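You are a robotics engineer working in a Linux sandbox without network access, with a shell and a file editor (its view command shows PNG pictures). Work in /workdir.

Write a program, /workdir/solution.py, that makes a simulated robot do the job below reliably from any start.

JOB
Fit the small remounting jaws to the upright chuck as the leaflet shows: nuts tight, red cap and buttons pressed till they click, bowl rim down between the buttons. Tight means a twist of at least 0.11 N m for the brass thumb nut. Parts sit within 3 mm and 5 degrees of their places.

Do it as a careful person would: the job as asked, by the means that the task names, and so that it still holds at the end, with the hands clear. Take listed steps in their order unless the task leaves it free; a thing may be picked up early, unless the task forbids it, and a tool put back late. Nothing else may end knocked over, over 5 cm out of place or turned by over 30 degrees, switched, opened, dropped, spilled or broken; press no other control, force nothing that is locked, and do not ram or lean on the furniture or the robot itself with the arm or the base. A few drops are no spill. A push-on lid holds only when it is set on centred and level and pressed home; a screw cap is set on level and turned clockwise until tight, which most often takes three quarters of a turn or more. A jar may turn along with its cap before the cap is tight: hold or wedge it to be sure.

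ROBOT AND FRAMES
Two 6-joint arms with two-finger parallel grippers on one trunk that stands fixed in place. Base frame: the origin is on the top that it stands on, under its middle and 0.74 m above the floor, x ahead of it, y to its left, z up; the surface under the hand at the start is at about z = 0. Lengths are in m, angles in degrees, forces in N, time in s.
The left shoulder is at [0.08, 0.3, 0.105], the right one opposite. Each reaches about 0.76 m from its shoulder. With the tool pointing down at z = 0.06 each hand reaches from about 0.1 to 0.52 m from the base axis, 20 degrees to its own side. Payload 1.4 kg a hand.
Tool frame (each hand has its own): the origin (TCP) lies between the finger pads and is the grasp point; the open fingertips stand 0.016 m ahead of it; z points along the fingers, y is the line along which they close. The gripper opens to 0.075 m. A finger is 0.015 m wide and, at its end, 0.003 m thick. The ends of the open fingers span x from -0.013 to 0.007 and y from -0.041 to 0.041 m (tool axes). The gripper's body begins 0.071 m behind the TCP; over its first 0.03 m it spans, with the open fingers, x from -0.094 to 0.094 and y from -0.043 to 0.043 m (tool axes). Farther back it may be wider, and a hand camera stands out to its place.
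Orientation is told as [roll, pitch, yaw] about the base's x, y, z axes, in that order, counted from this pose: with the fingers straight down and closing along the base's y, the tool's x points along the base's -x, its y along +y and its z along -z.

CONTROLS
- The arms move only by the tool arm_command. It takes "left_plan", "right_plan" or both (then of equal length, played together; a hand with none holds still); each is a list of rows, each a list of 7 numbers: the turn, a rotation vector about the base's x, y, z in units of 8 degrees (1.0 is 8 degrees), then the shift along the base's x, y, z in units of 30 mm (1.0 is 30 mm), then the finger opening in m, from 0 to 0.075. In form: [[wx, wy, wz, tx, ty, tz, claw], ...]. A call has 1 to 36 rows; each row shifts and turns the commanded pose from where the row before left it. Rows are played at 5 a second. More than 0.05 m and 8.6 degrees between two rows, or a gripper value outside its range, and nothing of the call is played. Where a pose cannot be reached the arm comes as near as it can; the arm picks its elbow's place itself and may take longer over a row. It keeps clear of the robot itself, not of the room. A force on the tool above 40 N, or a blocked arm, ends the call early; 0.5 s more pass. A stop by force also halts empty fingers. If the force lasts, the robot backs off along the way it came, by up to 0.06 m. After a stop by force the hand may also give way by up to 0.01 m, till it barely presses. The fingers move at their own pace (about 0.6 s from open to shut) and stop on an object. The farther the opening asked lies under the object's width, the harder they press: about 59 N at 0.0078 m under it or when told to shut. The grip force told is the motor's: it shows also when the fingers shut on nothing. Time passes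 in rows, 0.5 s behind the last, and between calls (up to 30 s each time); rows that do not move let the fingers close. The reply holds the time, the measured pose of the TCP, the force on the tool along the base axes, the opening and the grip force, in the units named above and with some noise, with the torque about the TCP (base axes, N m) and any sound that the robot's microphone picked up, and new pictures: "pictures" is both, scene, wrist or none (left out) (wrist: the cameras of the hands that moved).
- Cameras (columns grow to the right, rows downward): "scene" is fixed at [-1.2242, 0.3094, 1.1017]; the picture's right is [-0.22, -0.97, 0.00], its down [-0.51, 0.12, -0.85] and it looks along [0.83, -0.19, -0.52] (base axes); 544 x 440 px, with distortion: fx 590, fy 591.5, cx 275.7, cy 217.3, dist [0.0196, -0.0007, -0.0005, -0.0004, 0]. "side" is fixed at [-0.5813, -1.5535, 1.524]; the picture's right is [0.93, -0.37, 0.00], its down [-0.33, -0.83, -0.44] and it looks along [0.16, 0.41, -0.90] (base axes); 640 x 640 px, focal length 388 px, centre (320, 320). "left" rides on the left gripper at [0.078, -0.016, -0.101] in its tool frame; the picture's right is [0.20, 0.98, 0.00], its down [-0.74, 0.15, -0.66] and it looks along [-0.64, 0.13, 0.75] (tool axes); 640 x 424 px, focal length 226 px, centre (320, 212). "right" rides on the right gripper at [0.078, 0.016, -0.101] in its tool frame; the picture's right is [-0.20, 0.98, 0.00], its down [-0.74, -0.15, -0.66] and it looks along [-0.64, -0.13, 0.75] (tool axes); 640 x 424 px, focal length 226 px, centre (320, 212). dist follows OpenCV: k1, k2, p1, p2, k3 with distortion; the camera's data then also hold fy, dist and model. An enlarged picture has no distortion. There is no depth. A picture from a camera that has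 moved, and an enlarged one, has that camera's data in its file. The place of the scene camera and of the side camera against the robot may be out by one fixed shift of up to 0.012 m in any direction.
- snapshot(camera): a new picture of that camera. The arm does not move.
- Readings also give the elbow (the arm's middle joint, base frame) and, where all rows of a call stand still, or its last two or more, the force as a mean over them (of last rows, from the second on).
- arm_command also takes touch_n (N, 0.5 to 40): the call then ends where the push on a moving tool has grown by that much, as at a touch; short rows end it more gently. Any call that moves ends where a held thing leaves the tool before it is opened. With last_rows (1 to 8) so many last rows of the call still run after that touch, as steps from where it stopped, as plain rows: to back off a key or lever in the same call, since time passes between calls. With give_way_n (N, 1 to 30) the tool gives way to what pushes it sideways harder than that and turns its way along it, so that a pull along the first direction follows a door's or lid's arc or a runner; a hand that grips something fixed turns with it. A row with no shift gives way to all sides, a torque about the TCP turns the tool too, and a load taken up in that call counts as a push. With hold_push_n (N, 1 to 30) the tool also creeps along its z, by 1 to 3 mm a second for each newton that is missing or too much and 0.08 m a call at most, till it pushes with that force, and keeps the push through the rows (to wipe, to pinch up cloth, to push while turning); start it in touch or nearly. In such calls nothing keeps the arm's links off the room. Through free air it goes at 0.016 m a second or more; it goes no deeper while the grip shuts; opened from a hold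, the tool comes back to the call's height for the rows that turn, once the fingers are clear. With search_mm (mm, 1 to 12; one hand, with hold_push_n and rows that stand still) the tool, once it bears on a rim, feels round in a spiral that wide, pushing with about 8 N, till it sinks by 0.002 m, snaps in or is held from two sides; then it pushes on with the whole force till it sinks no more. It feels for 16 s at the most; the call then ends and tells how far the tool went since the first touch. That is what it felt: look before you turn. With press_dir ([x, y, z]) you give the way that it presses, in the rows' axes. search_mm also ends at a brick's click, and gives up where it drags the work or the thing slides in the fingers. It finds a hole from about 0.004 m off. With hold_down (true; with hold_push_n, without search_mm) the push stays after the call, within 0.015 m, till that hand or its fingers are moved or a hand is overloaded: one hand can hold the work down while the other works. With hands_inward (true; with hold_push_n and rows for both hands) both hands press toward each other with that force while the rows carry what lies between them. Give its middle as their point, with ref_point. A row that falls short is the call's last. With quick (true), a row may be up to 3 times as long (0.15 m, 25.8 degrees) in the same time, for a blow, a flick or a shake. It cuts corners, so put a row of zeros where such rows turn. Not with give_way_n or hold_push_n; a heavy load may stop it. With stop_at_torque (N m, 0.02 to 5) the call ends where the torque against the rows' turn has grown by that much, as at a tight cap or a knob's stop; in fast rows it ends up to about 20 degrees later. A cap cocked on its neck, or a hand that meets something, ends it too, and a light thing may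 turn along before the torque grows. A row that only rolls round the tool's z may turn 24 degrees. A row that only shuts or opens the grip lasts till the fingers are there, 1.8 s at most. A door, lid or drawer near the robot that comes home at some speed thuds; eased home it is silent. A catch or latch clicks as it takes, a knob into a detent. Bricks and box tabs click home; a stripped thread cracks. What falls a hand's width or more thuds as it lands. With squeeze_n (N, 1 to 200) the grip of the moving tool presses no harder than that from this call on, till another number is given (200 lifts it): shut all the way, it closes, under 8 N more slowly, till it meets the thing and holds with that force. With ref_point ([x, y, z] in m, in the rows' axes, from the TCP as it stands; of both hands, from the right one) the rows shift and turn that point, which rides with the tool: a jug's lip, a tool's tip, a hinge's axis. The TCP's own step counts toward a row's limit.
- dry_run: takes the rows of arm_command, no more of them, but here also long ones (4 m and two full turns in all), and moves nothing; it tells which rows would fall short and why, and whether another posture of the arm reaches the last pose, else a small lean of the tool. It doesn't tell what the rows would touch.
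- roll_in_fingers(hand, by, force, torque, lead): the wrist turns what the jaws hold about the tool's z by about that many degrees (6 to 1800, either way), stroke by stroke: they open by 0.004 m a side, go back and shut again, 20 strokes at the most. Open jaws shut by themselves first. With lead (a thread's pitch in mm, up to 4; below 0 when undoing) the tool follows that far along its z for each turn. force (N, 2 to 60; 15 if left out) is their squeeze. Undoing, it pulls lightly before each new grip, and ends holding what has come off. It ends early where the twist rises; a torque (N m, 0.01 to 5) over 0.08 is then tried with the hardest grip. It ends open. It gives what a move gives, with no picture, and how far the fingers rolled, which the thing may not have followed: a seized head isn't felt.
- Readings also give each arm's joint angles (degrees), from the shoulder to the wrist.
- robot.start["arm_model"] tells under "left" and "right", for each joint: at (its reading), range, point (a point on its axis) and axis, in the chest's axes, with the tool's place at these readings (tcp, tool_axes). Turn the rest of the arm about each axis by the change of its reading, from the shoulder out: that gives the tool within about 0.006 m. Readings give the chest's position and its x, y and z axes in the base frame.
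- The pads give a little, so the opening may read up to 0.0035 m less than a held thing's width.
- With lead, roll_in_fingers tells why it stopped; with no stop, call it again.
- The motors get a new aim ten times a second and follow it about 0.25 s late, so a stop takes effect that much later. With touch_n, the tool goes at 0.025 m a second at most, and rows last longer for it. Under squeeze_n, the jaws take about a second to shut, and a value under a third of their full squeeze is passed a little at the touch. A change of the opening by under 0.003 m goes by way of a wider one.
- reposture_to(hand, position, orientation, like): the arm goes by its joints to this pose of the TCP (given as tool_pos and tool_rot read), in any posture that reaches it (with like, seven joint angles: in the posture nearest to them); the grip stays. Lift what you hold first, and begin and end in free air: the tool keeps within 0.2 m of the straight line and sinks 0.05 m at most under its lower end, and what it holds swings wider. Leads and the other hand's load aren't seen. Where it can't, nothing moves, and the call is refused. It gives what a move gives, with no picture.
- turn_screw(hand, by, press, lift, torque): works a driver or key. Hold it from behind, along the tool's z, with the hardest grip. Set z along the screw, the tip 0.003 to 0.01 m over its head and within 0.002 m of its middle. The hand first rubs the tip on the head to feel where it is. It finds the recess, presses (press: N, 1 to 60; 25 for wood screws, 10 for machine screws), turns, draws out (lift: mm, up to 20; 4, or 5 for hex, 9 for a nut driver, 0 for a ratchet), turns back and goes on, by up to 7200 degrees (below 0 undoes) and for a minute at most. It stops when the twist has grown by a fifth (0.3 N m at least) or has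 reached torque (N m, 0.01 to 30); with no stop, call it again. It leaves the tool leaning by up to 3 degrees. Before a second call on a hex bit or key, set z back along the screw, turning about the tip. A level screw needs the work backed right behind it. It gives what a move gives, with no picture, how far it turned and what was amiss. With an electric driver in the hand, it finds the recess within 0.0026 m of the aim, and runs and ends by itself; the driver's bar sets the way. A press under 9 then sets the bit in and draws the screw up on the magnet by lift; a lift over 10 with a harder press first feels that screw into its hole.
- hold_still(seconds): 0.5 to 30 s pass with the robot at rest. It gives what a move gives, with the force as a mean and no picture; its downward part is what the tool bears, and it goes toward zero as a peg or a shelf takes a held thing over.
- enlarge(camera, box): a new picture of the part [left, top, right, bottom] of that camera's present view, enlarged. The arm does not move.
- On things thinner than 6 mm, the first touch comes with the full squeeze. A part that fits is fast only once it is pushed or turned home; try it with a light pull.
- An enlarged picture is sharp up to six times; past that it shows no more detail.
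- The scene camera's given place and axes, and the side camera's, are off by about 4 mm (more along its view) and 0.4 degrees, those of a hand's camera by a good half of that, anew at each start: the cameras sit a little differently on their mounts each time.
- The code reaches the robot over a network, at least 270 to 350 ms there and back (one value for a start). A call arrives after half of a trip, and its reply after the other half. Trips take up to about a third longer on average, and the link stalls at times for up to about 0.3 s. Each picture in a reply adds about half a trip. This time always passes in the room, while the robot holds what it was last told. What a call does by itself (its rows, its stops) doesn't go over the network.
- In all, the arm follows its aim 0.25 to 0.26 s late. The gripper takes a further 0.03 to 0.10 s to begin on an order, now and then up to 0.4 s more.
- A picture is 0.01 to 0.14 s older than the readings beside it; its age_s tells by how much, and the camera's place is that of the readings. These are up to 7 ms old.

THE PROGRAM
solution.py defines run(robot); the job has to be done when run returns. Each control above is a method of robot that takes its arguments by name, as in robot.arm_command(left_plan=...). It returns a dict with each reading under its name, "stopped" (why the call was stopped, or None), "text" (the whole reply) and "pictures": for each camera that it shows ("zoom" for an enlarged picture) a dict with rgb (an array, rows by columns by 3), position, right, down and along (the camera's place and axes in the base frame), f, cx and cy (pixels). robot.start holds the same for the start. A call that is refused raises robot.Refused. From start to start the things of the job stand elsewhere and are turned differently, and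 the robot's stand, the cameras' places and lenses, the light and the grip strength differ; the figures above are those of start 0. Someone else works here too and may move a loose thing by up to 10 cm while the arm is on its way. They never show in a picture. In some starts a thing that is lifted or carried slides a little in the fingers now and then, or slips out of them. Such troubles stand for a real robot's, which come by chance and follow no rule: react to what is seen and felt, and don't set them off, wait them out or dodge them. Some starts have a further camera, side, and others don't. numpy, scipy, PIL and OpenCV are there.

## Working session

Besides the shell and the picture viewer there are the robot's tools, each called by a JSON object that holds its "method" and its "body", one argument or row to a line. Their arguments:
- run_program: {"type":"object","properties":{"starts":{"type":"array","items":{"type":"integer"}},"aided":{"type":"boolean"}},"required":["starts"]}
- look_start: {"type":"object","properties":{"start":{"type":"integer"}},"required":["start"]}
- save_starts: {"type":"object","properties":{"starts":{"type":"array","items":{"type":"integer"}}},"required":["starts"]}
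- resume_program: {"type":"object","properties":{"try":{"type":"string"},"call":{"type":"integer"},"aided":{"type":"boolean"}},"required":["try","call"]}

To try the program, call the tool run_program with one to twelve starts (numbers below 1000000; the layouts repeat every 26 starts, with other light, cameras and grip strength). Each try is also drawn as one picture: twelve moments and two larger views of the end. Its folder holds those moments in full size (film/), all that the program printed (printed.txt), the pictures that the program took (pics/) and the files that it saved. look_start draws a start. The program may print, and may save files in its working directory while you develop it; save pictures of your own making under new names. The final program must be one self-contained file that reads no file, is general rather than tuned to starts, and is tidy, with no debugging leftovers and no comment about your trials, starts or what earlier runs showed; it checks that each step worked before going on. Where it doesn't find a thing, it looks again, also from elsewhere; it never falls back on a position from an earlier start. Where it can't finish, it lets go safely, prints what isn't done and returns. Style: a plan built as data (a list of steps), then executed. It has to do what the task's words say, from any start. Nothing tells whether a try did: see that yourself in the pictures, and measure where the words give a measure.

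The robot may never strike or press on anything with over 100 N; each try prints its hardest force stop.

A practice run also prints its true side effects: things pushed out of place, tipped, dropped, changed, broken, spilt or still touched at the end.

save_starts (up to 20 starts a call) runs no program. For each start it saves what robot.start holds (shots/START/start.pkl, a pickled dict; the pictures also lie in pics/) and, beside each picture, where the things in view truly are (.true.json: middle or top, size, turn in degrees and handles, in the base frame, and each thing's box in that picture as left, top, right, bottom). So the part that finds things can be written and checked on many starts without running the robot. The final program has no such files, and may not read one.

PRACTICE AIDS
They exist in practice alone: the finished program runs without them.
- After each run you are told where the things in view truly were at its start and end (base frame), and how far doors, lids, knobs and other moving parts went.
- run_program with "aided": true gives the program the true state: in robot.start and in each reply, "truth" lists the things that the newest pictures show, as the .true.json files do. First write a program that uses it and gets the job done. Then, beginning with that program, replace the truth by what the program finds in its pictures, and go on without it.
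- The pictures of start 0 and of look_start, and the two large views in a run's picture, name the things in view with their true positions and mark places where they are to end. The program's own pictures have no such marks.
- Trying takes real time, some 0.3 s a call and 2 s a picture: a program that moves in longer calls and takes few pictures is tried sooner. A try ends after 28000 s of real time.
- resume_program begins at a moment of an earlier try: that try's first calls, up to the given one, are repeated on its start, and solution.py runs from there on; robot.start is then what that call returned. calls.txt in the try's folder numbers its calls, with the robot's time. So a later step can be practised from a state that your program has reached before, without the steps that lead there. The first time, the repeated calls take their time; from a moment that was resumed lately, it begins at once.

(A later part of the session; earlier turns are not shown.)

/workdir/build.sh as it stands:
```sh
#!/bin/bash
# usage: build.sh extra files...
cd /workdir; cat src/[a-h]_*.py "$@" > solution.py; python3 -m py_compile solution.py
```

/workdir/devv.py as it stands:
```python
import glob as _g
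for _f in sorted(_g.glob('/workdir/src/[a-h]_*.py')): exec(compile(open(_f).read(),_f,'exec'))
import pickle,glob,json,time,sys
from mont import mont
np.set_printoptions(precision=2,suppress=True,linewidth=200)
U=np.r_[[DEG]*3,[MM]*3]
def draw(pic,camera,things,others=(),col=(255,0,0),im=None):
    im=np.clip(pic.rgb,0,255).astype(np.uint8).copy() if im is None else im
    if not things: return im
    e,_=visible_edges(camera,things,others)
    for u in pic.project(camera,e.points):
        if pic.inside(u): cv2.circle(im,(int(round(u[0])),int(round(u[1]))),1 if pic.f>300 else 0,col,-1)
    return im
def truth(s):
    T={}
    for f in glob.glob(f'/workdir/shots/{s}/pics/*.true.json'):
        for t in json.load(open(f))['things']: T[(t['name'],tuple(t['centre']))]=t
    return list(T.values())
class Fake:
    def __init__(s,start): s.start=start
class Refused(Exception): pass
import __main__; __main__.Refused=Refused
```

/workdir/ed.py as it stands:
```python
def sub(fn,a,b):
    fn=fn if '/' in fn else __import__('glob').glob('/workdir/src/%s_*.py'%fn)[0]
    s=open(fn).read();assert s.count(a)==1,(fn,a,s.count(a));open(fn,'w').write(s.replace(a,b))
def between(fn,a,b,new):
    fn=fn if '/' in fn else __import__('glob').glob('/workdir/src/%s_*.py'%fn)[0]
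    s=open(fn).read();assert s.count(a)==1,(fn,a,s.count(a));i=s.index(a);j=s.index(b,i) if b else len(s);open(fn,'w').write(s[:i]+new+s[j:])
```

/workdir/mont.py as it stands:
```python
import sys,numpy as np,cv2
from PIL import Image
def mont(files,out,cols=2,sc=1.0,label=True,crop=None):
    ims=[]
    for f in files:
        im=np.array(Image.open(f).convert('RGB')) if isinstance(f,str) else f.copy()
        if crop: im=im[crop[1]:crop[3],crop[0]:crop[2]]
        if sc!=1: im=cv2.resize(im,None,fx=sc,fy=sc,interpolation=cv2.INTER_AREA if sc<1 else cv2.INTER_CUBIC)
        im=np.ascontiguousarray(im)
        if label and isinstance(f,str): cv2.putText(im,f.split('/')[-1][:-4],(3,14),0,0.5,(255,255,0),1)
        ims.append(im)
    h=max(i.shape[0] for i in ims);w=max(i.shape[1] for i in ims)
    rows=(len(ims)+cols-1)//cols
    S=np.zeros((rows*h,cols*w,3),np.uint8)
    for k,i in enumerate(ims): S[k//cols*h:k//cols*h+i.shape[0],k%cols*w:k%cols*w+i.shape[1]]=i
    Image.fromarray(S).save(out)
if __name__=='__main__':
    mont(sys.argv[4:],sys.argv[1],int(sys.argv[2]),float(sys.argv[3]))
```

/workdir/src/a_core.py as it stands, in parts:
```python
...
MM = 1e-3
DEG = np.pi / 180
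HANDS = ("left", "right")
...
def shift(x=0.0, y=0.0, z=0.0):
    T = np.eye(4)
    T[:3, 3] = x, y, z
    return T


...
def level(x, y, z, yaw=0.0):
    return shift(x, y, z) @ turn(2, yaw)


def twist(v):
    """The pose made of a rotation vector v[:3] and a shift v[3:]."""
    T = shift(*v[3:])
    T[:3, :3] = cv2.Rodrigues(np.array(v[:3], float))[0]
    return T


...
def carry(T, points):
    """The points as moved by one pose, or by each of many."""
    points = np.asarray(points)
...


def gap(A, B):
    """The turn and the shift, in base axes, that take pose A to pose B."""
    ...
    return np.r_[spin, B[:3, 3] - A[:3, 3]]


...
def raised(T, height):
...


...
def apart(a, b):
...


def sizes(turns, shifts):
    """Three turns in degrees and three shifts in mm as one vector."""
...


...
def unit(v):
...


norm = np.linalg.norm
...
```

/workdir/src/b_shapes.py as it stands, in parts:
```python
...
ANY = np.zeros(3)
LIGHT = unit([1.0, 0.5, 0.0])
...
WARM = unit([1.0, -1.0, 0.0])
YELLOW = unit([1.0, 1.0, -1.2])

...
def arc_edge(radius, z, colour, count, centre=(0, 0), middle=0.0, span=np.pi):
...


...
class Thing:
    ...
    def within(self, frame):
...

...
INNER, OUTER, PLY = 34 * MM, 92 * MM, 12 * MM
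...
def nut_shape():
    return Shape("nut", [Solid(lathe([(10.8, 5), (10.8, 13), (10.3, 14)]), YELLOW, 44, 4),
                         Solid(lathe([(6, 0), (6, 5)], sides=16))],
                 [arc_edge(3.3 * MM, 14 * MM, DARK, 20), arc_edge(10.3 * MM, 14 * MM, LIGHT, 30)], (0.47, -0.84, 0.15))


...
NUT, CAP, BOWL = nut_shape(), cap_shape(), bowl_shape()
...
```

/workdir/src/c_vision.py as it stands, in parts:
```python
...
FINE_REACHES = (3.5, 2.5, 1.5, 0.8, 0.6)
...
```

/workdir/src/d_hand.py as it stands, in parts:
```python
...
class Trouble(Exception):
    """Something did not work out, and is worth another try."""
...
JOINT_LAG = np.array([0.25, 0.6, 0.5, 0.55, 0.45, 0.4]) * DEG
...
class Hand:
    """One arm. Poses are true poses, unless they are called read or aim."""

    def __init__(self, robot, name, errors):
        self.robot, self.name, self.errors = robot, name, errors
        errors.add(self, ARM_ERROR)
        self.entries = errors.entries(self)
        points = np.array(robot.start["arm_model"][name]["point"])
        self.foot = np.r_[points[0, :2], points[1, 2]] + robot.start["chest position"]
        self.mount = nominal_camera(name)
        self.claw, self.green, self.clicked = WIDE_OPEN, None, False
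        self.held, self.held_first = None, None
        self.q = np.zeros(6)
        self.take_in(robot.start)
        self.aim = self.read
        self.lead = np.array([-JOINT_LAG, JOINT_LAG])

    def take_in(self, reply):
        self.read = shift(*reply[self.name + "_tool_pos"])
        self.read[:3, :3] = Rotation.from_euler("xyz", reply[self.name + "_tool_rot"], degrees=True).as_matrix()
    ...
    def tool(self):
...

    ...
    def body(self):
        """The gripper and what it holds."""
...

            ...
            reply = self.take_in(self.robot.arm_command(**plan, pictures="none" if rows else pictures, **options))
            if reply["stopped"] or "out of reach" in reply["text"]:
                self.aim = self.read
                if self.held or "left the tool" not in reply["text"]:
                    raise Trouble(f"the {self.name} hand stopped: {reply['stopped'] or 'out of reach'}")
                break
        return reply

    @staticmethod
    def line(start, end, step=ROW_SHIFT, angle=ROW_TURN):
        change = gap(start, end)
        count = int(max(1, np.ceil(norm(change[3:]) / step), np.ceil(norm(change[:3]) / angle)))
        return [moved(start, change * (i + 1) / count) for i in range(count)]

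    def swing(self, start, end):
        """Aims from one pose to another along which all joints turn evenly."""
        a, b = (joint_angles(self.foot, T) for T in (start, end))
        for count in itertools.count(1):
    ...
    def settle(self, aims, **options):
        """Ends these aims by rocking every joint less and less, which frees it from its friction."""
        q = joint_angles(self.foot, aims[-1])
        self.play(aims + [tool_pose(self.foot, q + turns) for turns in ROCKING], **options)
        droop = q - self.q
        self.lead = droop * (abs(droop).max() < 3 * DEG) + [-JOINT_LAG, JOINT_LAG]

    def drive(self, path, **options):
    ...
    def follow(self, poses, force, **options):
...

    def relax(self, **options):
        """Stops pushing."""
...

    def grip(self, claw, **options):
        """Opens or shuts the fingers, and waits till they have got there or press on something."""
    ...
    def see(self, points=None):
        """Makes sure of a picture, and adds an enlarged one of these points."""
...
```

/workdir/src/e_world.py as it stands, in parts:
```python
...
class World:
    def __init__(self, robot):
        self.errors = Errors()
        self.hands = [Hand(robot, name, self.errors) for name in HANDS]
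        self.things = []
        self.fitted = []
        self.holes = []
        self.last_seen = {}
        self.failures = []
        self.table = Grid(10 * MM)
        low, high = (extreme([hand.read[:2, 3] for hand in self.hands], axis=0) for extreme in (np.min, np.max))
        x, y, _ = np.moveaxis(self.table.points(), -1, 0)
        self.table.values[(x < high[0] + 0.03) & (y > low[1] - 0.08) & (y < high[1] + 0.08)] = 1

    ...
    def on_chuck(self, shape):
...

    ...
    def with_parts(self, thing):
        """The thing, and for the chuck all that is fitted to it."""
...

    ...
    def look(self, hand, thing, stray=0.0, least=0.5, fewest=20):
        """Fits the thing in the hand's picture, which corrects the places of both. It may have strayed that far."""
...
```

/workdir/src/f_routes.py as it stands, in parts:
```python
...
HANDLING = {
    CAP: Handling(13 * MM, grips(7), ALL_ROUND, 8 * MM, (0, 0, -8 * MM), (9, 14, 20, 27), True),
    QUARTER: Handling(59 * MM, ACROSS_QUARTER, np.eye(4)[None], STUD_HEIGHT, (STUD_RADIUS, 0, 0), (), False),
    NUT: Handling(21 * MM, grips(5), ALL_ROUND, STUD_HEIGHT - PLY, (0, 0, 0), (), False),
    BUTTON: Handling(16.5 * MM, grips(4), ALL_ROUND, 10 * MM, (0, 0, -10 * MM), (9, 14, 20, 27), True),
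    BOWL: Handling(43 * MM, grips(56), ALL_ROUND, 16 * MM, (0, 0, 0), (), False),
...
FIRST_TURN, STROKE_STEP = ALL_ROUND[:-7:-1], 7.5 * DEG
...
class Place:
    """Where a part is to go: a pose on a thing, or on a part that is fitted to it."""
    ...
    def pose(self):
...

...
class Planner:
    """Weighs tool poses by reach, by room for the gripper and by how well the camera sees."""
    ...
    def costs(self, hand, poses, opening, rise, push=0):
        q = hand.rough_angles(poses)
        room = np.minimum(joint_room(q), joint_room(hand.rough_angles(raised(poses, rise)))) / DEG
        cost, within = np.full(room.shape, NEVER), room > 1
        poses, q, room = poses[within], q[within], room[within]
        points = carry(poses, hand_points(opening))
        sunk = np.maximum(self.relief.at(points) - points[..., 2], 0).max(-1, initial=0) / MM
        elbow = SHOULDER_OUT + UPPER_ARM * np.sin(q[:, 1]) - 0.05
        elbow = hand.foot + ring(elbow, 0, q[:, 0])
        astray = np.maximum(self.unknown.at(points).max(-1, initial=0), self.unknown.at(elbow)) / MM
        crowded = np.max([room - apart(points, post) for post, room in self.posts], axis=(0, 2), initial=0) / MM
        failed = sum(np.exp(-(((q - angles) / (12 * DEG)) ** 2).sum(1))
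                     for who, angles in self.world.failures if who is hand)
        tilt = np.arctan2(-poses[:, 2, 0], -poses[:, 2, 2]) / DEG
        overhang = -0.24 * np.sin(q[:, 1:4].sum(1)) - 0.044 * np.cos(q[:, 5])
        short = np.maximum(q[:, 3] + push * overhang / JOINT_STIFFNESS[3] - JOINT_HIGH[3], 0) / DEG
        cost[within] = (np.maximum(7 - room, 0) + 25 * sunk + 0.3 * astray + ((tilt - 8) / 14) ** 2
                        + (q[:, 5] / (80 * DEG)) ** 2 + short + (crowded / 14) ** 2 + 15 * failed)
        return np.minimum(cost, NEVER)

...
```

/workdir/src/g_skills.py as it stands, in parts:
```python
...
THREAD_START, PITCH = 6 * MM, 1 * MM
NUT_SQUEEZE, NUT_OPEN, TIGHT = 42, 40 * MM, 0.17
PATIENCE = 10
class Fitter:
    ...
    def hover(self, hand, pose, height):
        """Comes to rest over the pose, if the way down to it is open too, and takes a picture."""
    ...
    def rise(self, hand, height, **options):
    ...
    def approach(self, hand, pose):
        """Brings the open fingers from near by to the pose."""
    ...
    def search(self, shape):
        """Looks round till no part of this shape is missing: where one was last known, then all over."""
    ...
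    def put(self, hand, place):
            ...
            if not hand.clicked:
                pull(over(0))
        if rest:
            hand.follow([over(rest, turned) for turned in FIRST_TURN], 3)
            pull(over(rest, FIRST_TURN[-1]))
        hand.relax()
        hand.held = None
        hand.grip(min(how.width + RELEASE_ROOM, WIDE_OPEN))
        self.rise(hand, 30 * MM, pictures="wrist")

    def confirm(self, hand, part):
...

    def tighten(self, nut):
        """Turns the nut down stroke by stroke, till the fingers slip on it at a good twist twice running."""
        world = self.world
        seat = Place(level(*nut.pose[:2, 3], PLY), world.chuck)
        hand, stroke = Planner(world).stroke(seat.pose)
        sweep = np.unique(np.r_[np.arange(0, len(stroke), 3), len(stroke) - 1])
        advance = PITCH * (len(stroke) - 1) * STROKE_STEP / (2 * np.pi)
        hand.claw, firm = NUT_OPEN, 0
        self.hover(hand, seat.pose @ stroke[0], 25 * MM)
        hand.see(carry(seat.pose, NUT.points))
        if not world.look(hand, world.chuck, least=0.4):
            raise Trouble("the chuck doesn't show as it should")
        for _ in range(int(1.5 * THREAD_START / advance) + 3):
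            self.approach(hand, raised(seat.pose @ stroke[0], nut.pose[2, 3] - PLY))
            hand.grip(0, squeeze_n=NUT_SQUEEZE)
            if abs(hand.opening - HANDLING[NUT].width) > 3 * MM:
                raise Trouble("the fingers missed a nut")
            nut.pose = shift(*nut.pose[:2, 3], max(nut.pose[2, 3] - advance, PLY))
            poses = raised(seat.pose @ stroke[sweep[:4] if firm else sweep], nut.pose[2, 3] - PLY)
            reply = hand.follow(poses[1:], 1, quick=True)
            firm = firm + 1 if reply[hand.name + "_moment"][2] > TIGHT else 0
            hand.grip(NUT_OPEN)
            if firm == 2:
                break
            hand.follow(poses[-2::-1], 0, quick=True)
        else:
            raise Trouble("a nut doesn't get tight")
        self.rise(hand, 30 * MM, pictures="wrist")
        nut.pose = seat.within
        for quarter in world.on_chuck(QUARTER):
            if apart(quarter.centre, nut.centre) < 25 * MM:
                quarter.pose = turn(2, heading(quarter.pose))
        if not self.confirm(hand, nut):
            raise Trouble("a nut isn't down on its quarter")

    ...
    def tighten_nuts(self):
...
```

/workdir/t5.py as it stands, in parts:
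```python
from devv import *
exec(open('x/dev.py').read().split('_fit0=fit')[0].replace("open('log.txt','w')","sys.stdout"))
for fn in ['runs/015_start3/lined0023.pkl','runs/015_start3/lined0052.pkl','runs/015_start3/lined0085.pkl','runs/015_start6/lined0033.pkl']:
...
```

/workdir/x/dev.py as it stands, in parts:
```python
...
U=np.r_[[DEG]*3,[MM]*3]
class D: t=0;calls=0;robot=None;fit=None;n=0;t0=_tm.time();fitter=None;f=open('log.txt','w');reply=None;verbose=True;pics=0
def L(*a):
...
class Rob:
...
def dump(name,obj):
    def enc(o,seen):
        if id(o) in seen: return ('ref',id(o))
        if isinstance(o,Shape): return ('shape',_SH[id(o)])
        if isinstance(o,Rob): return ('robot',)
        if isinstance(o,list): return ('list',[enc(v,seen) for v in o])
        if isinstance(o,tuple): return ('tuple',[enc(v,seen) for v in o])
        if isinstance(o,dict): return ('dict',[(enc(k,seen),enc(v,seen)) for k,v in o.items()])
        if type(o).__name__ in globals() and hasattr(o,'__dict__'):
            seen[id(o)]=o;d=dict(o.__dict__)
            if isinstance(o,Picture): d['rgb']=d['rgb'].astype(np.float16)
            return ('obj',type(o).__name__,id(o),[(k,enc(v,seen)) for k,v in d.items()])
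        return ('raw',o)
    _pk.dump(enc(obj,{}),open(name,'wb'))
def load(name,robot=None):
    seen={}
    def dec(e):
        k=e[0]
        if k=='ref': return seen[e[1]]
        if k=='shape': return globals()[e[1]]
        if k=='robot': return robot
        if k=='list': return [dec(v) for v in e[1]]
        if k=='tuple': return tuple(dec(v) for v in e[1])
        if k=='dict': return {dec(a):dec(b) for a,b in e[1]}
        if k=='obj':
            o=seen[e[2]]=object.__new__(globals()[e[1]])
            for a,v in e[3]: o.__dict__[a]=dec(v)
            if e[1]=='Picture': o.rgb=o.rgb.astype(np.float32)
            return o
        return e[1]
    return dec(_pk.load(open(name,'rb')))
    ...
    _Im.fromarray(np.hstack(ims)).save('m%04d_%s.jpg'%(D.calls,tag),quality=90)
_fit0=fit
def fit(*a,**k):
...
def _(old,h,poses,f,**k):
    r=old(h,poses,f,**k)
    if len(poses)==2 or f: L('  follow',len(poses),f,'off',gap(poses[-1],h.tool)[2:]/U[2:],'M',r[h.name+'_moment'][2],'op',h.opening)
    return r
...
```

```bash
cd /workdir; cut -c1-260 runs/024_start3/log.txt | sed -n '/#970 PUT/,/#973 PUT/p;/#1010 PUT/,/#1036 PUT/p' | grep -v -E "hold|measure q|aim tip|look r chuck"; cut -c1-160 runs/024_start7/log.txt | sed -n '/#1435 PUT/,/#1504/p' | grep -E "aim tip|press|look" | awk '{$1="";print}' | head -50
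```

```text
1850.4 #970 PUT right [ 323. -187.   84.]
1850.4 #971    << ["right hand would fall short: row 5 (row 5: the arm can't take that pose from this posture; short by 0.008 m and 1.0 degrees; another posture of the arm reaches the last pose)"]
1850.4 #971 TROUBLE the right hand can't get there
1853.1 #973 PUT right [326. -39.  84.]
1906.6 #1010 PUT right [ 368. -144.   84.]
1922.4 #1019    << ['heard: snap']
1922.4 #1019   press 3 F [2.86, 1.41, 3.28] off [-0.04  0.38  0.35  0.79 -0.49]
1926.6 #1022   put -> True
1926.6 #1023   measure button True q1.00 n44 [ 0.35  0.04 -0.02  0.18  0.4  -0.27]
1926.6 #1023   confirm button True [ 73.9 -30.9  11.8] lean 0.5
1926.6 #1023 PICK right button [346. 170.  21.] tilt 27 q [ 59.  50. -37. -44.   2.   2.] real 1666
1934.5 #1026   look r board True q0.96 n76 [-0.   -0.02  0.1  -0.85  2.06  0.38]
1934.5 #1026   look r button True q1.00 n44 [ 0.01  0.04 -0.01  0.19  0.95 -0.29]
1937.0 #1027    << ['stopped in row 4 (right hand): the force on the tool passed its limit at 40 N (the readings are from after the stop); the commanded pose is now the measured one']
1937.0 #1027 TROUBLE the right hand stopped: stopped in row 4 (right hand): the force on the tool passed its limit at 40 N (the readings are from after the stop); the commanded pose is now the measured one
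1939.1 #1029 PICK right button [347. 170.  21.] tilt 27 q [ 62.  53. -43. -37. -13. -28.] real 1676
1946.0 #1032   look r board True q0.94 n60 [-0.03 -0.05  0.15 -0.82  1.36 -0.13]
1946.0 #1032   look r button True q1.00 n44 [-0.01  0.07 -0.02  0.22  0.39 -0.25]
1950.0 #1035   look r board True q0.93 n53 [ 0.03 -0.13 -0.24  0.26  0.26  0.61]
1950.0 #1035   look r button True q1.00 n20 [ 0.   -0.03 -0.01  0.6  -0.01  0.09]
1952.3 #1036   held [ 0.09 -0.16  0.07 -2.09 -0.02  0.04] op 0.0161
1952.3 #1036 PUT right [ 324. -186.   84.]
 #1438 look l chuck True q0.52 n553 [-0.01 -0.13 0.2 0.7 -0.29 -0.24]
 #1438 aim tip [-0.83 1.36 22.66] lean 0.5
 #1440 look l chuck True q0.53 n558 [ 0.05 -0.19 -0.02 -0.04 -0.84 0.07]
 #1440 aim tip [ 0.88 -0.68 15.37] lean 0.3
 #1442 look l chuck True q0.54 n561 [-0.08 0. 0.01 -0.33 -0.23 0.06]
 #1442 aim tip [-1.52 1.19 15.34] lean 0.9
 #1444 look l chuck True q0.55 n576 [ 0.06 -0.05 0.01 0.4 0.35 -0.06]
 #1444 aim tip [ 2.75 -2.27 16.46] lean 0.5
 #1446 look l chuck True q0.54 n569 [-0.01 0.02 0.01 -0.4 -0.24 -0.28]
 #1446 aim tip [-0.58 0.49 18.21] lean 0.5
 #1448 look l chuck True q0.55 n584 [-0.06 0.02 -0. 0.14 -0.3 0.06]
 #1448 aim tip [ 0.81 -0.77 19.85] lean 0.3
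 #1450 press 3 F [2.32, -1.44, 6.59] off [ 0.3 -1.25 1.43 -2.17 8.61]
 #1453 look l chuck True q0.56 n596 [ 0.11 -0.02 -0.03 -0.19 0.02 -0.72]
 #1453 aim tip [ 2.39 -2.96 21.45] lean 1.3
 #1455 look l chuck True q0.56 n597 [ 0.03 -0.02 0.05 0.27 0.16 0.15]
 #1455 aim tip [ 1.23 -1.38 23.62] lean 0.9
 #1457 look l chuck True q0.55 n583 [ 0.02 -0.02 0.01 0.16 0.02 -0.13]
 #1457 aim tip [ 1.32 -1.51 26.51] lean 1.1
 #1459 look l chuck True q0.55 n583 [-0.01 0.03 0.01 0.27 0.21 0.27]
 #1459 aim tip [ 1.12 -1.37 27.5 ] lean 1.1
 #1461 look l chuck True q0.54 n575 [-0.02 0. 0. -0.03 -0.01 0.18]
 #1461 aim tip [ 1.07 -1.35 27.61] lean 1.0
 #1463 press 3 F [2.18, -1.71, 7.51] off [ 0.63 -1.62 1.86 -1.57 8.42]
 #1466 look l chuck True q0.54 n571 [-0.07 0.07 0.06 0. -0.16 -0.39]
 #1466 aim tip [ 1.63 -1.75 17.01] lean 0.6
 #1468 look l chuck True q0.54 n573 [ 0.02 -0.08 0.05 0.04 -0.02 0.15]
 #1468 aim tip [ 1.47 -0.84 18.93] lean 0.6
 #1470 look l chuck True q0.56 n590 [-0.03 -0.02 0.04 0.31 -0.04 0.3 ]
 #1470 aim tip [ 0.23 -0.78 19.4 ] lean 0.4
 #1472 look l chuck True q0.57 n597 [ 0.02 -0.02 -0.05 -0.1 0.26 -0.07]
 #1472 aim tip [ 0.68 -0.99 19.93] lean 0.5
 #1474 press 3 F [1.71, -1.92, 7.04] off [ 0.7 -1.42 1.14 -2. 8.76]
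 #1477 look l chuck True q0.54 n568 [-0.06 0.08 0.12 0.79 0.55 -0.36]
 #1477 aim tip [ 1.86 -2.07 17.79] lean 0.9
 #1479 look l chuck True q0.51 n531 [ 0.28 -0.03 -0.09 0.4 0.13 0.2 ]
 #1479 aim tip [ 0.92 -1.18 17.63] lean 0.9
 #1481 look l chuck True q0.55 n573 [-0.07 -0.07 0.03 -0.46 -0.37 0.01]
 #1481 aim tip [ 0.26 -0.65 17.71] lean 0.6
 #1483 look l chuck True q0.54 n570 [-0.01 -0.04 0.03 0.06 -0.03 0.01]
 #1483 aim tip [ 0.26 -0.63 17.72] lean 0.6
 #1485 look l chuck True q0.54 n568 [-0.02 -0.09 0.05 0.16 0.1 -0.1 ]
 #1485 aim tip [-3.15 2.26 17.72] lean 0.4
 #1487 press 3 F [0.69, -0.3, 7.58] off [ 0.06 -0.47 -2.68 1.88 8.56]
 #1490 look l chuck True q0.56 n582 [-0.04 0.06 0.15 0.43 0.26 -0.26]
 #1490 aim tip [-0.03 -0.48 15.05] lean 0.2
 #1492 look l chuck True q0.56 n581 [ 0.03 -0.05 -0.05 0.06 0.14 0.19]
 #1492 aim tip [ 0.13 -0.12 15.22] lean 0.2
 #1494 look l chuck True q0.54 n566 [ 0.04 -0.15 0.02 0.36 0.12 0.01]
 #1494 aim tip [ 0.19 -0.16 15.24] lean 0.3
```

```bash
cd /workdir; cat > /tmp/p.py <<'E'
import sys; sys.path.insert(0,'/workdir')
from ed import *
sub('b','YELLOW = unit([1.0, 1.0, -1.2])','YELLOW = unit([0.35, 0.15, -1.0])')
sub('b','arc_edge(10.3 * MM, 14 * MM, LIGHT, 30)','arc_edge(10.3 * MM, 14 * MM, ANY, 30)')
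sub('d','''    def __init__(self, robot, name, errors):
        self.robot, self.name, self.errors = robot, name, errors
''','''    def __init__(self, robot, name, errors, both):
        self.robot, self.name, self.errors, self.both = robot, name, errors, both
''')
sub('e','''        self.hands = [Hand(robot, name, self.errors) for name in HANDS]
''','''        self.hands = []
        self.hands += [Hand(robot, name, self.errors, self.hands) for name in HANDS]
''')
sub('d','''                self.aim = self.read
                if self.held or "left the tool" not in reply["text"]:
                    raise Trouble(f"the {self.name} hand stopped: {reply['stopped'] or 'out of reach'}")
                break
''','''                self.halted(reply)
                reason = reply["stopped"] or "out of reach"
                if self.held or not re.search("left the tool|torque", reason):
                    raise Trouble(f"the {self.name} hand stopped: {reason}")
                break
''')
sub('d','''    @staticmethod
    def line(''','''    def halted(self, reply):
        """After a stop, the robot aims both hands at where they are."""
        for hand in self.both:
            if hand is not self:
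                hand.take_in(reply)
            hand.aim = hand.read

    @staticmethod
    def line(''')
sub('d','''        droop = q - self.q
        self.lead = droop * (abs(droop).max() < 3 * DEG) + [-JOINT_LAG, JOINT_LAG]
''','''        if abs(q - self.q).max() > 3 * DEG:
            self.aim, q = self.read, self.q
        self.lead = q - self.q + [-JOINT_LAG, JOINT_LAG]
''')
sub('f','''        cost[within] = (np.maximum(7 - room, 0) + 25 * sunk + 0.3 * astray + ((tilt - 8) / 14) ** 2
                        + (q[:, 5] / (80 * DEG)) ** 2 + short + (crowded / 14) ** 2 + 15 * failed)''','''        stretched = np.maximum(-30 - q[:, 2] / DEG, 0)
        cost[within] = (np.maximum(7 - room, 0) + 25 * sunk + 0.3 * astray + ((tilt - 8) / 14) ** 2 + short + 15 * failed
                        + (q[:, 5] / (80 * DEG)) ** 2 + (crowded / 14) ** 2 + (stretched / 10) ** 2)''')
sub('g','NUT_SQUEEZE, NUT_OPEN, TIGHT = 42, 40 * MM, 0.17','NUT_SQUEEZE, NUT_OPEN, SNUG, TIGHT = 50, 40 * MM, 0.12, 0.17')
between('g','    def tighten(','        self.rise(hand, 30 * MM, pictures="wrist")\n        nut.pose = seat.within','''    def tighten(self, nut):
        """Spins the nut down stroke by stroke, then turns it slowly till it holds against the full twist."""
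        world = self.world
        seat = Place(level(*nut.pose[:2, 3], PLY), world.chuck)
        hand, stroke = Planner(world).stroke(seat.pose)
        hand.claw, snug = NUT_OPEN, False
        self.hover(hand, seat.pose @ stroke[0], 25 * MM)
        hand.see(carry(seat.pose, NUT.points))
        if not world.look(hand, world.chuck, least=0.35):
            raise Trouble("the chuck doesn't show as it should")
        for _ in range(int(1.5 * THREAD_START / PITCH * 2 * np.pi / STROKE_STEP / len(stroke)) + 4):
            poses = raised(seat.pose @ stroke, nut.pose[2, 3] - PLY)
            self.approach(hand, poses[0])
            hand.grip(0, squeeze_n=NUT_SQUEEZE)
            if abs(hand.opening - HANDLING[NUT].width) > 3 * MM:
                raise Trouble("the fingers missed a nut")
            if snug:
                reply = hand.follow(poses[1:6], 1, stop_at_torque=TIGHT)
            else:
                reply = hand.follow(poses[:0:-3][::-1], 1, stop_at_torque=SNUG, quick=True)
            resisted = "torque" in (reply["stopped"] or "")
            reached = np.argmin([norm(gap(pose, hand.tool)[:3]) for pose in poses])
            nut.pose = shift(*nut.pose[:2, 3], max(nut.pose[2, 3] - PITCH * reached * STROKE_STEP / (2 * np.pi), PLY))
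            hand.claw = NUT_OPEN
            hand.relax()
            hand.grip(NUT_OPEN)
            if snug and resisted:
                break
            snug = resisted
            hand.follow(poses[:max(reached, 1):3][::-1], 0, quick=True)
        else:
            raise Trouble("a nut doesn't get tight")
''')
x='/workdir/x/dev.py'
sub(x,"    if len(poses)==2 or f: L('  follow',len(poses),f,'off',gap(poses[-1],h.tool)[2:]/U[2:],'M',r[h.name+'_moment'][2],'op',h.opening)","    if f: L('  follow',len(poses),f,'off',gap(poses[-1],h.tool)[2:]/U[2:],'M',r[h.name+'_moment'][2],'op',h.opening,'sq',h.squeeze)")
sub(x,"        if isinstance(o,Rob): return ('robot',)\n","        if isinstance(o,Rob): return ('robot',)\n        if isinstance(o,type): return ('raw',Exception)\n")
open('/workdir/x/e5.py','w').write('''
def resume(robot,fn):
    R=Rob(robot);f=D.fitter=load('/workdir/runs/'+fn,R);f.refusal=robot.Refused
    for h in f.world.hands: h.both=f.world.hands
    return f
def run(robot):
    try:
        f=resume(robot,'024_start0/step_tighten_237.pkl')
        f.tighten_nuts()
    except Exception:
        import traceback;L(traceback.format_exc())
    L('END real %.0f s, pictures %d'%(_tm.time()-D.t0,D.pics))
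''')
E
python3 /tmp/p.py; sed -i "s/^def load(name,robot=None):/def load(name,robot=None):\n    import __main__\n    if not hasattr(__main__,'Refused'): __main__.Refused=Exception/" x/dev.py; ./build.sh x/dev.py x/e5.py
cat > t8.py <<'E'
from devv import *
exec(open('x/dev.py').read().split('_fit0=fit')[0].replace("open('log.txt','w')","sys.stdout"))
for fn in sorted(glob.glob('runs/024_start*/confirm*.pkl')):
    f=load(fn);w=f.world;h=[h for h in w.hands if len(h.pictures)>1][0]
    c=w.chuck;P=w.with_parts(c)
    r=fit(h.pictures,h.camera,P,h.body(),c.pose,np.diag(sizes(.3,1)**2),FINE_REACHES)
    print(fn[5:],'%.2f'%r.quality,r.shares,end=' ')
    p=min(w.on_chuck(NUT),key=lambda p:apart(p.within(c.pose).centre,h.tool[:3,3]));t=p.within(c.pose)
    r=fit(h.pictures,h.camera,[t],h.body(),t.pose,np.diag(sizes(3,1)**2),FINE_REACHES);print('nut %.2f'%r.quality,r.change/U)
E
python3 t8.py
```

```text
024_start0/confirm0946.pkl 0.66 [0.61 0.63 0.98 0.97 0.52 0.92 0.68 0.22 0.69 0.26] nut 0.98 [ 0.15 -0.1   0.26  0.12 -1.16  0.99]
024_start3/confirm0159.pkl 0.74 [0.44 0.42 0.9  0.75 0.86 0.94 0.48] nut 0.90 [-0.26 -0.05 -0.12 -0.4  -0.16  0.11]
024_start3/confirm0453.pkl 0.59 [0.57 0.39 0.66 0.83 0.41 0.75 0.3  0.95 0.45 0.27] nut 0.97 [-0.36  0.09  0.18 -0.15 -0.56  0.68]
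024_start3/confirm0496.pkl 0.60 [0.63 0.34 0.66 0.87 0.4  0.76 0.29 0.91 0.45 0.4 ] nut 0.94 [-0.48  0.15 -0.23 -0.16 -0.43  0.6 ]
024_start3/confirm0615.pkl 0.57 [0.46 0.35 0.65 0.73 0.48 0.71 0.32 0.69 0.27 0.53] nut 0.90 [-0.06  0.06 -0.19  0.65 -0.13  0.15]
024_start3/confirm0648.pkl 0.58 [0.62 0.42 0.65 0.73 0.58 0.66 0.3  0.66 0.26 0.51] nut 0.94 [-0.13  0.12  0.25  0.68 -0.32  0.46]
024_start3/confirm0663.pkl 0.59 [0.61 0.46 0.62 0.69 0.68 0.7  0.4  0.68 0.26 0.53] nut 0.96 [-0.14  0.18 -0.35  0.62 -0.42  0.77]
024_start3/confirm0697.pkl 0.61 [0.51 0.72 0.54 0.77 0.61 0.72 0.74 0.66 0.26 0.34] nut 0.98 [-0.36  0.48  0.09 -0.07 -0.56  1.27]
024_start6/confirm0483.pkl 0.61 [0.66 0.69 0.39 0.83 0.58 0.75 0.   0.65 0.34 0.57] nut 0.98 [-0.06 -0.2  -0.18  0.28 -0.5   0.44]
024_start6/confirm0620.pkl 0.64 [0.82 0.82 0.55 0.81 0.82 0.61 0.   0.86 0.38 0.3 ] nut 0.97 [ 0.23 -0.07  0.1   0.25 -0.53  0.66]
```

{"method": "resume_program", "body": {
  "try": "024_start0",
  "call": 237
}}

```text
start 0: the program ran to its end; ended at 1019 s after 292 calls; force stops 0; side effects: none; picture: runs/025_start0/film.png
truly, at the start (base frame, m): small plywood quarter middle [0.195, -0.218, 0.006], turned 64.0 degrees; small plywood quarter middle [0.458, -0.229, 0.006], turned -166.0 degrees; small plywood quarter middle [0.37, -0.392, 0.006], turned -125.0 degrees; small plywood quarter middle [0.467, -0.008, 0.006], turned -83.0 degrees; rough ash bowl middle [0.49, 0.256, 0.032], turned -92.0 degrees; red dust cap middle [0.314, 0.051, 0.023], turned -84.0 degrees; brass thumb nut middle [0.254, 0.213, 0.025], turned -84.0 degrees; black jaw button middle [0.296, 0.218, 0.021], turned -84.0 degrees; black jaw button middle [0.338, 0.222, 0.021],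 turned -84.0 degrees; brass thumb nut middle [0.259, 0.171, 0.025], turned -84.0 degrees; black jaw button middle [0.3, 0.176, 0.021], turned -84.0 degrees; black jaw button middle [0.342, 0.18, 0.021], turned -84.0 degrees; brass thumb nut middle [0.263, 0.13, 0.025], turned -84.0 degrees; black jaw button middle [0.305, 0.134, 0.021], turned -84.0 degrees; black jaw button middle [0.347, 0.139, 0.021], turned -84.0 degrees; brass thumb nut middle [0.268, 0.088, 0.025], turned -84.0 degrees
truly, at the end (base frame, m): small plywood quarter middle [0.29, -0.16, 0.078], turned 90.0 degrees; small plywood quarter middle [0.348, -0.218, 0.078], turned 180.0 degrees; small plywood quarter middle [0.348, -0.102, 0.078], turned 0.0 degrees; small plywood quarter middle [0.406, -0.16, 0.078], turned -89.0 degrees; rough ash bowl middle [0.49, 0.256, 0.032], turned -92.0 degrees; red dust cap middle [0.348, -0.16, 0.069], turned -113.0 degrees; brass thumb nut middle [0.394, -0.16, 0.091], turned -74.0 degrees; black jaw button middle [0.296, 0.218, 0.021], turned -84.0 degrees; black jaw button middle [0.338, 0.222, 0.021], turned -84.0 degrees; brass thumb nut middle [0.348, -0.114, 0.091], turned -104.0 degrees; black jaw button middle [0.3, 0.176, 0.021], turned -84.0 degrees; black jaw button middle [0.342, 0.18, 0.021], turned -84.0 degrees; brass thumb nut middle [0.302, -0.16, 0.091], turned -115.0 degrees; black jaw button middle [0.305, 0.134, 0.021], turned -84.0 degrees; black jaw button middle [0.347, 0.139, 0.021], turned -84.0 degrees; brass thumb nut middle [0.348, -0.206, 0.091], turned -99.0 degrees
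```

```bash
cd /workdir; cut -c1-170 runs/025_start0/log.txt | sed 's/(right hand)//; s/the commanded pose is now.*//'
```

```text
   0.0 #0 STEP tighten
   0.0 #0 TIGHTEN right 240.0 tilt 5
 437.0 #3   look r chuck True q0.64 n551 [-0.11  0.05 -0.23 -0.46 -0.98 -0.82]
 448.2 #8   follow 11 1 off [ 0.68  0.03 -0.04 -1.24] M 0.05 op 0.0208 sq 47.4
 461.9 #14   follow 11 1 off [ 1.15 -0.07  0.36 -0.31] M 0.06 op 0.0208 sq 46.0
 474.7 #20   follow 11 1 off [ 0.67  0.23  0.24 -0.74] M -0.01 op 0.0206 sq 45.3
 487.9 #26   follow 11 1 off [ 0.78  0.12  0.14 -0.29] M 0.05 op 0.0207 sq 46.9
 501.8 #32   follow 11 1 off [ 0.65  0.26 -0.66 -0.76] M 0.04 op 0.0206 sq 46.8
 515.3 #38   follow 11 1 off [ 0.76  0.02  0.23 -0.7 ] M 0.01 op 0.0206 sq 45.5
 528.5 #44   follow 11 1 off [ 0.67  0.23  0.02 -0.34] M 0.05 op 0.0206 sq 46.4
 542.8 #50   follow 11 1 off [ 0.74  0.38  1.12 -0.72] M 0.05 op 0.0211 sq 46.4
 556.7 #56   follow 11 1 off [ 1.48  0.41 -0.28 -1.36] M 0.04 op 0.021 sq 47.0
 566.5 #62    << ['stopped in row 3 : the torque grew by the amount asked; 
 566.5 #62   follow 11 1 off [-133.43    0.99   -4.66    0.13] M -0.07 op 0.0206 sq 45.3
 578.6 #71    << ['stopped in row 3 : the torque grew by the amount asked; 
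 578.6 #71   follow 5 1 off [33.08  0.01  1.42 -1.02] M -0.1 op 0.0202 sq 45.8
 583.0 #75   look r chuck True q0.71 n639 [-0.01  0.24 -0.04 -0.54 -0.74 -0.72]
 583.0 #75   measure nut True q0.95 n89 [-0.24  0.41 -0.16  0.11 -1.08  1.  ]
 583.0 #75   confirm nut True [  0.5 -46.8  13. ] lean 0.5
 583.0 #75 TIGHTEN right 232.5 tilt 5
 588.6 #78   look r chuck True q0.62 n619 [-0.03  0.02 -0.01  0.78  0.13  0.02]
 596.0 #81   follow 10 1 off [ 0.93  0.65 -0.16 -2.36] M 0.04 op 0.0207 sq 46.7
 608.4 #87   follow 10 1 off [ 0.61  0.85 -0.85 -0.24] M 0.04 op 0.0203 sq 45.3
 621.3 #93   follow 10 1 off [ 0.42  0.84 -1.06 -0.83] M 0.0 op 0.0209 sq 46.5
 634.4 #99   follow 10 1 off [ 0.99  0.52 -0.96 -0.55] M 0.05 op 0.0207 sq 46.1
 647.3 #105   follow 10 1 off [ 0.6   0.59 -0.18 -0.3 ] M -0.02 op 0.0205 sq 45.9
 660.9 #111   follow 10 1 off [ 0.59  0.51 -0.5  -0.96] M 0.04 op 0.0206 sq 46.3
 673.7 #117   follow 10 1 off [ 0.62  0.18 -0.11 -0.04] M 0.05 op 0.021 sq 45.9
 686.9 #123   follow 10 1 off [ 0.82  0.5  -0.92 -1.32] M 0.04 op 0.0208 sq 46.9
 699.2 #129   follow 10 1 off [ 0.8   0.16  0.46 -1.38] M -0.03 op 0.0206 sq 46.1
 710.6 #135    << ['stopped in row 6 : the torque grew by the amount asked; 
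 710.6 #135   follow 10 1 off [124.05  -0.34  -2.95  -0.22] M -0.02 op 0.0208 sq 46.8
 720.9 #142    << ['stopped in row 2 : the torque grew by the amount asked; 
 720.9 #142   follow 5 1 off [34.97  2.55 -0.55  0.01] M -0.06 op 0.0208 sq 46.6
 725.3 #146   look r chuck True q0.66 n669 [-0.05  0.05 -0.03 -0.11 -0.58 -0.75]
 725.3 #146   measure nut True q0.93 n87 [-0.03  0.43 -0.09  0.38 -0.87  1.1 ]
 725.3 #146   confirm nut True [-45.7  -0.7  13.1] lean 0.4
 725.3 #146 TIGHTEN right 240.0 tilt 5
 730.9 #149   look r chuck True q0.59 n593 [-0.14  0.12  0.01 -0.08 -0.11 -0.23]
 739.8 #152   follow 11 1 off [ 0.68  1.08 -0.55 -1.91] M 0.08 op 0.0205 sq 46.6
 753.0 #159   follow 11 1 off [ 0.87  1.15 -0.42  1.91] M 0.03 op 0.0203 sq 47.0
 766.7 #165   follow 11 1 off [ 0.61  1.49 -1.36 -1.44] M 0.0 op 0.0205 sq 46.9
 781.1 #171   follow 11 1 off [ 0.91  1.38 -0.18 -1.25] M 0.04 op 0.0209 sq 46.4
 794.8 #177   follow 11 1 off [ 0.72  1.37 -1.07 -0.65] M 0.03 op 0.0207 sq 45.6
 808.6 #183   follow 11 1 off [ 0.83  1.35 -0.2  -0.78] M 0.06 op 0.0205 sq 45.8
 822.9 #189   follow 11 1 off [ 0.82  1.46 -0.99 -0.76] M 0.05 op 0.0206 sq 46.3
 836.9 #195   follow 11 1 off [ 0.81  1.27 -0.8  -0.39] M 0.01 op 0.0206 sq 46.7
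 851.3 #201    << ['stopped in row 12 : the torque grew by the amount asked; 
 851.3 #201   follow 11 1 off [ 1.53  1.36 -0.83 -1.23] M 0.0 op 0.0202 sq 45.4
 862.5 #208    << ['stopped in row 3 : the torque grew by the amount asked; 
 862.5 #208   follow 5 1 off [29.27  1.57  0.68  0.18] M -0.05 op 0.0207 sq 46.8
 866.9 #212   look r chuck True q0.65 n654 [-0.22  0.31 -0.12 -0.18 -1.12 -0.21]
 866.9 #212   measure nut True q0.93 n87 [ 0.36  0.36  0.15  1.2  -0.5   0.72]
 866.9 #212   confirm nut True [ 0.2 45.9 12.7] lean 0.5
 866.9 #212 TIGHTEN right 232.5 tilt 5
 872.4 #215   look r chuck True q0.71 n661 [ 0.08  0.07  0.02  0.01  0.65 -0.75]
 880.4 #218   follow 10 1 off [ 0.81  1.27 -0.7  -2.56] M 0.06 op 0.0209 sq 46.5
 897.0 #227   follow 10 1 off [ 0.68  0.92 -0.3  -0.35] M 0.04 op 0.0206 sq 45.5
 910.2 #233   follow 10 1 off [ 0.73  0.84 -0.21 -1.42] M 0.04 op 0.021 sq 46.6
 922.5 #239   follow 10 1 off [ 0.55  0.91 -0.11 -0.41] M 0.06 op 0.0207 sq 46.1
 935.4 #245   follow 10 1 off [ 0.91  0.44 -0.53 -1.3 ] M 0.06 op 0.0209 sq 46.4
 948.1 #251   follow 10 1 off [ 0.54  0.82 -0.42 -0.17] M 0.0 op 0.0204 sq 45.9
 961.2 #257   follow 10 1 off [ 0.67  0.79 -0.24 -0.64] M 0.02 op 0.0204 sq 46.5
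 977.4 #266   follow 10 1 off [ 0.55  0.91 -1.32 -0.27] M 0.07 op 0.0201 sq 45.7
 991.3 #273   follow 10 1 off [ 0.85  0.7  -0.85 -1.21] M 0.04 op 0.0208 sq 46.7
1003.0 #280    << ['stopped in row 4 : the torque grew by the amount asked; 
1003.0 #280   follow 10 1 off [155.79   0.28  -3.84   1.38] M -0.03 op 0.0203 sq 46.1
1013.9 #288    << ['stopped in row 3 : the torque grew by the amount asked; 
1013.9 #288   follow 5 1 off [32.08  1.7   0.55  0.43] M -0.08 op 0.0207 sq 46.8
1017.8 #292   look r chuck True q0.73 n731 [-0.21  0.49  0.   -0.57 -0.37 -0.87]
1017.8 #292   measure nut True q0.81 n76 [ 0.41  0.45 -0.15  0.62 -0.89  0.85]
1017.8 #292   confirm nut True [46.1 -0.2 12.9] lean 0.6
1017.8 #292 END real 881 s, pictures 16
```

```bash
cd /workdir; cat > /tmp/p.py <<'E'
import sys; sys.path.insert(0,'/workdir')
from ed import *
sub('g','''            hand.claw = NUT_OPEN
            hand.relax()
            hand.grip(NUT_OPEN)
''','''            if reply["stopped"]:
                hand.relax()
            hand.grip(NUT_OPEN)
''')
E
python3 /tmp/p.py; ./build.sh x/dev.py
```

```text
(no output)
```

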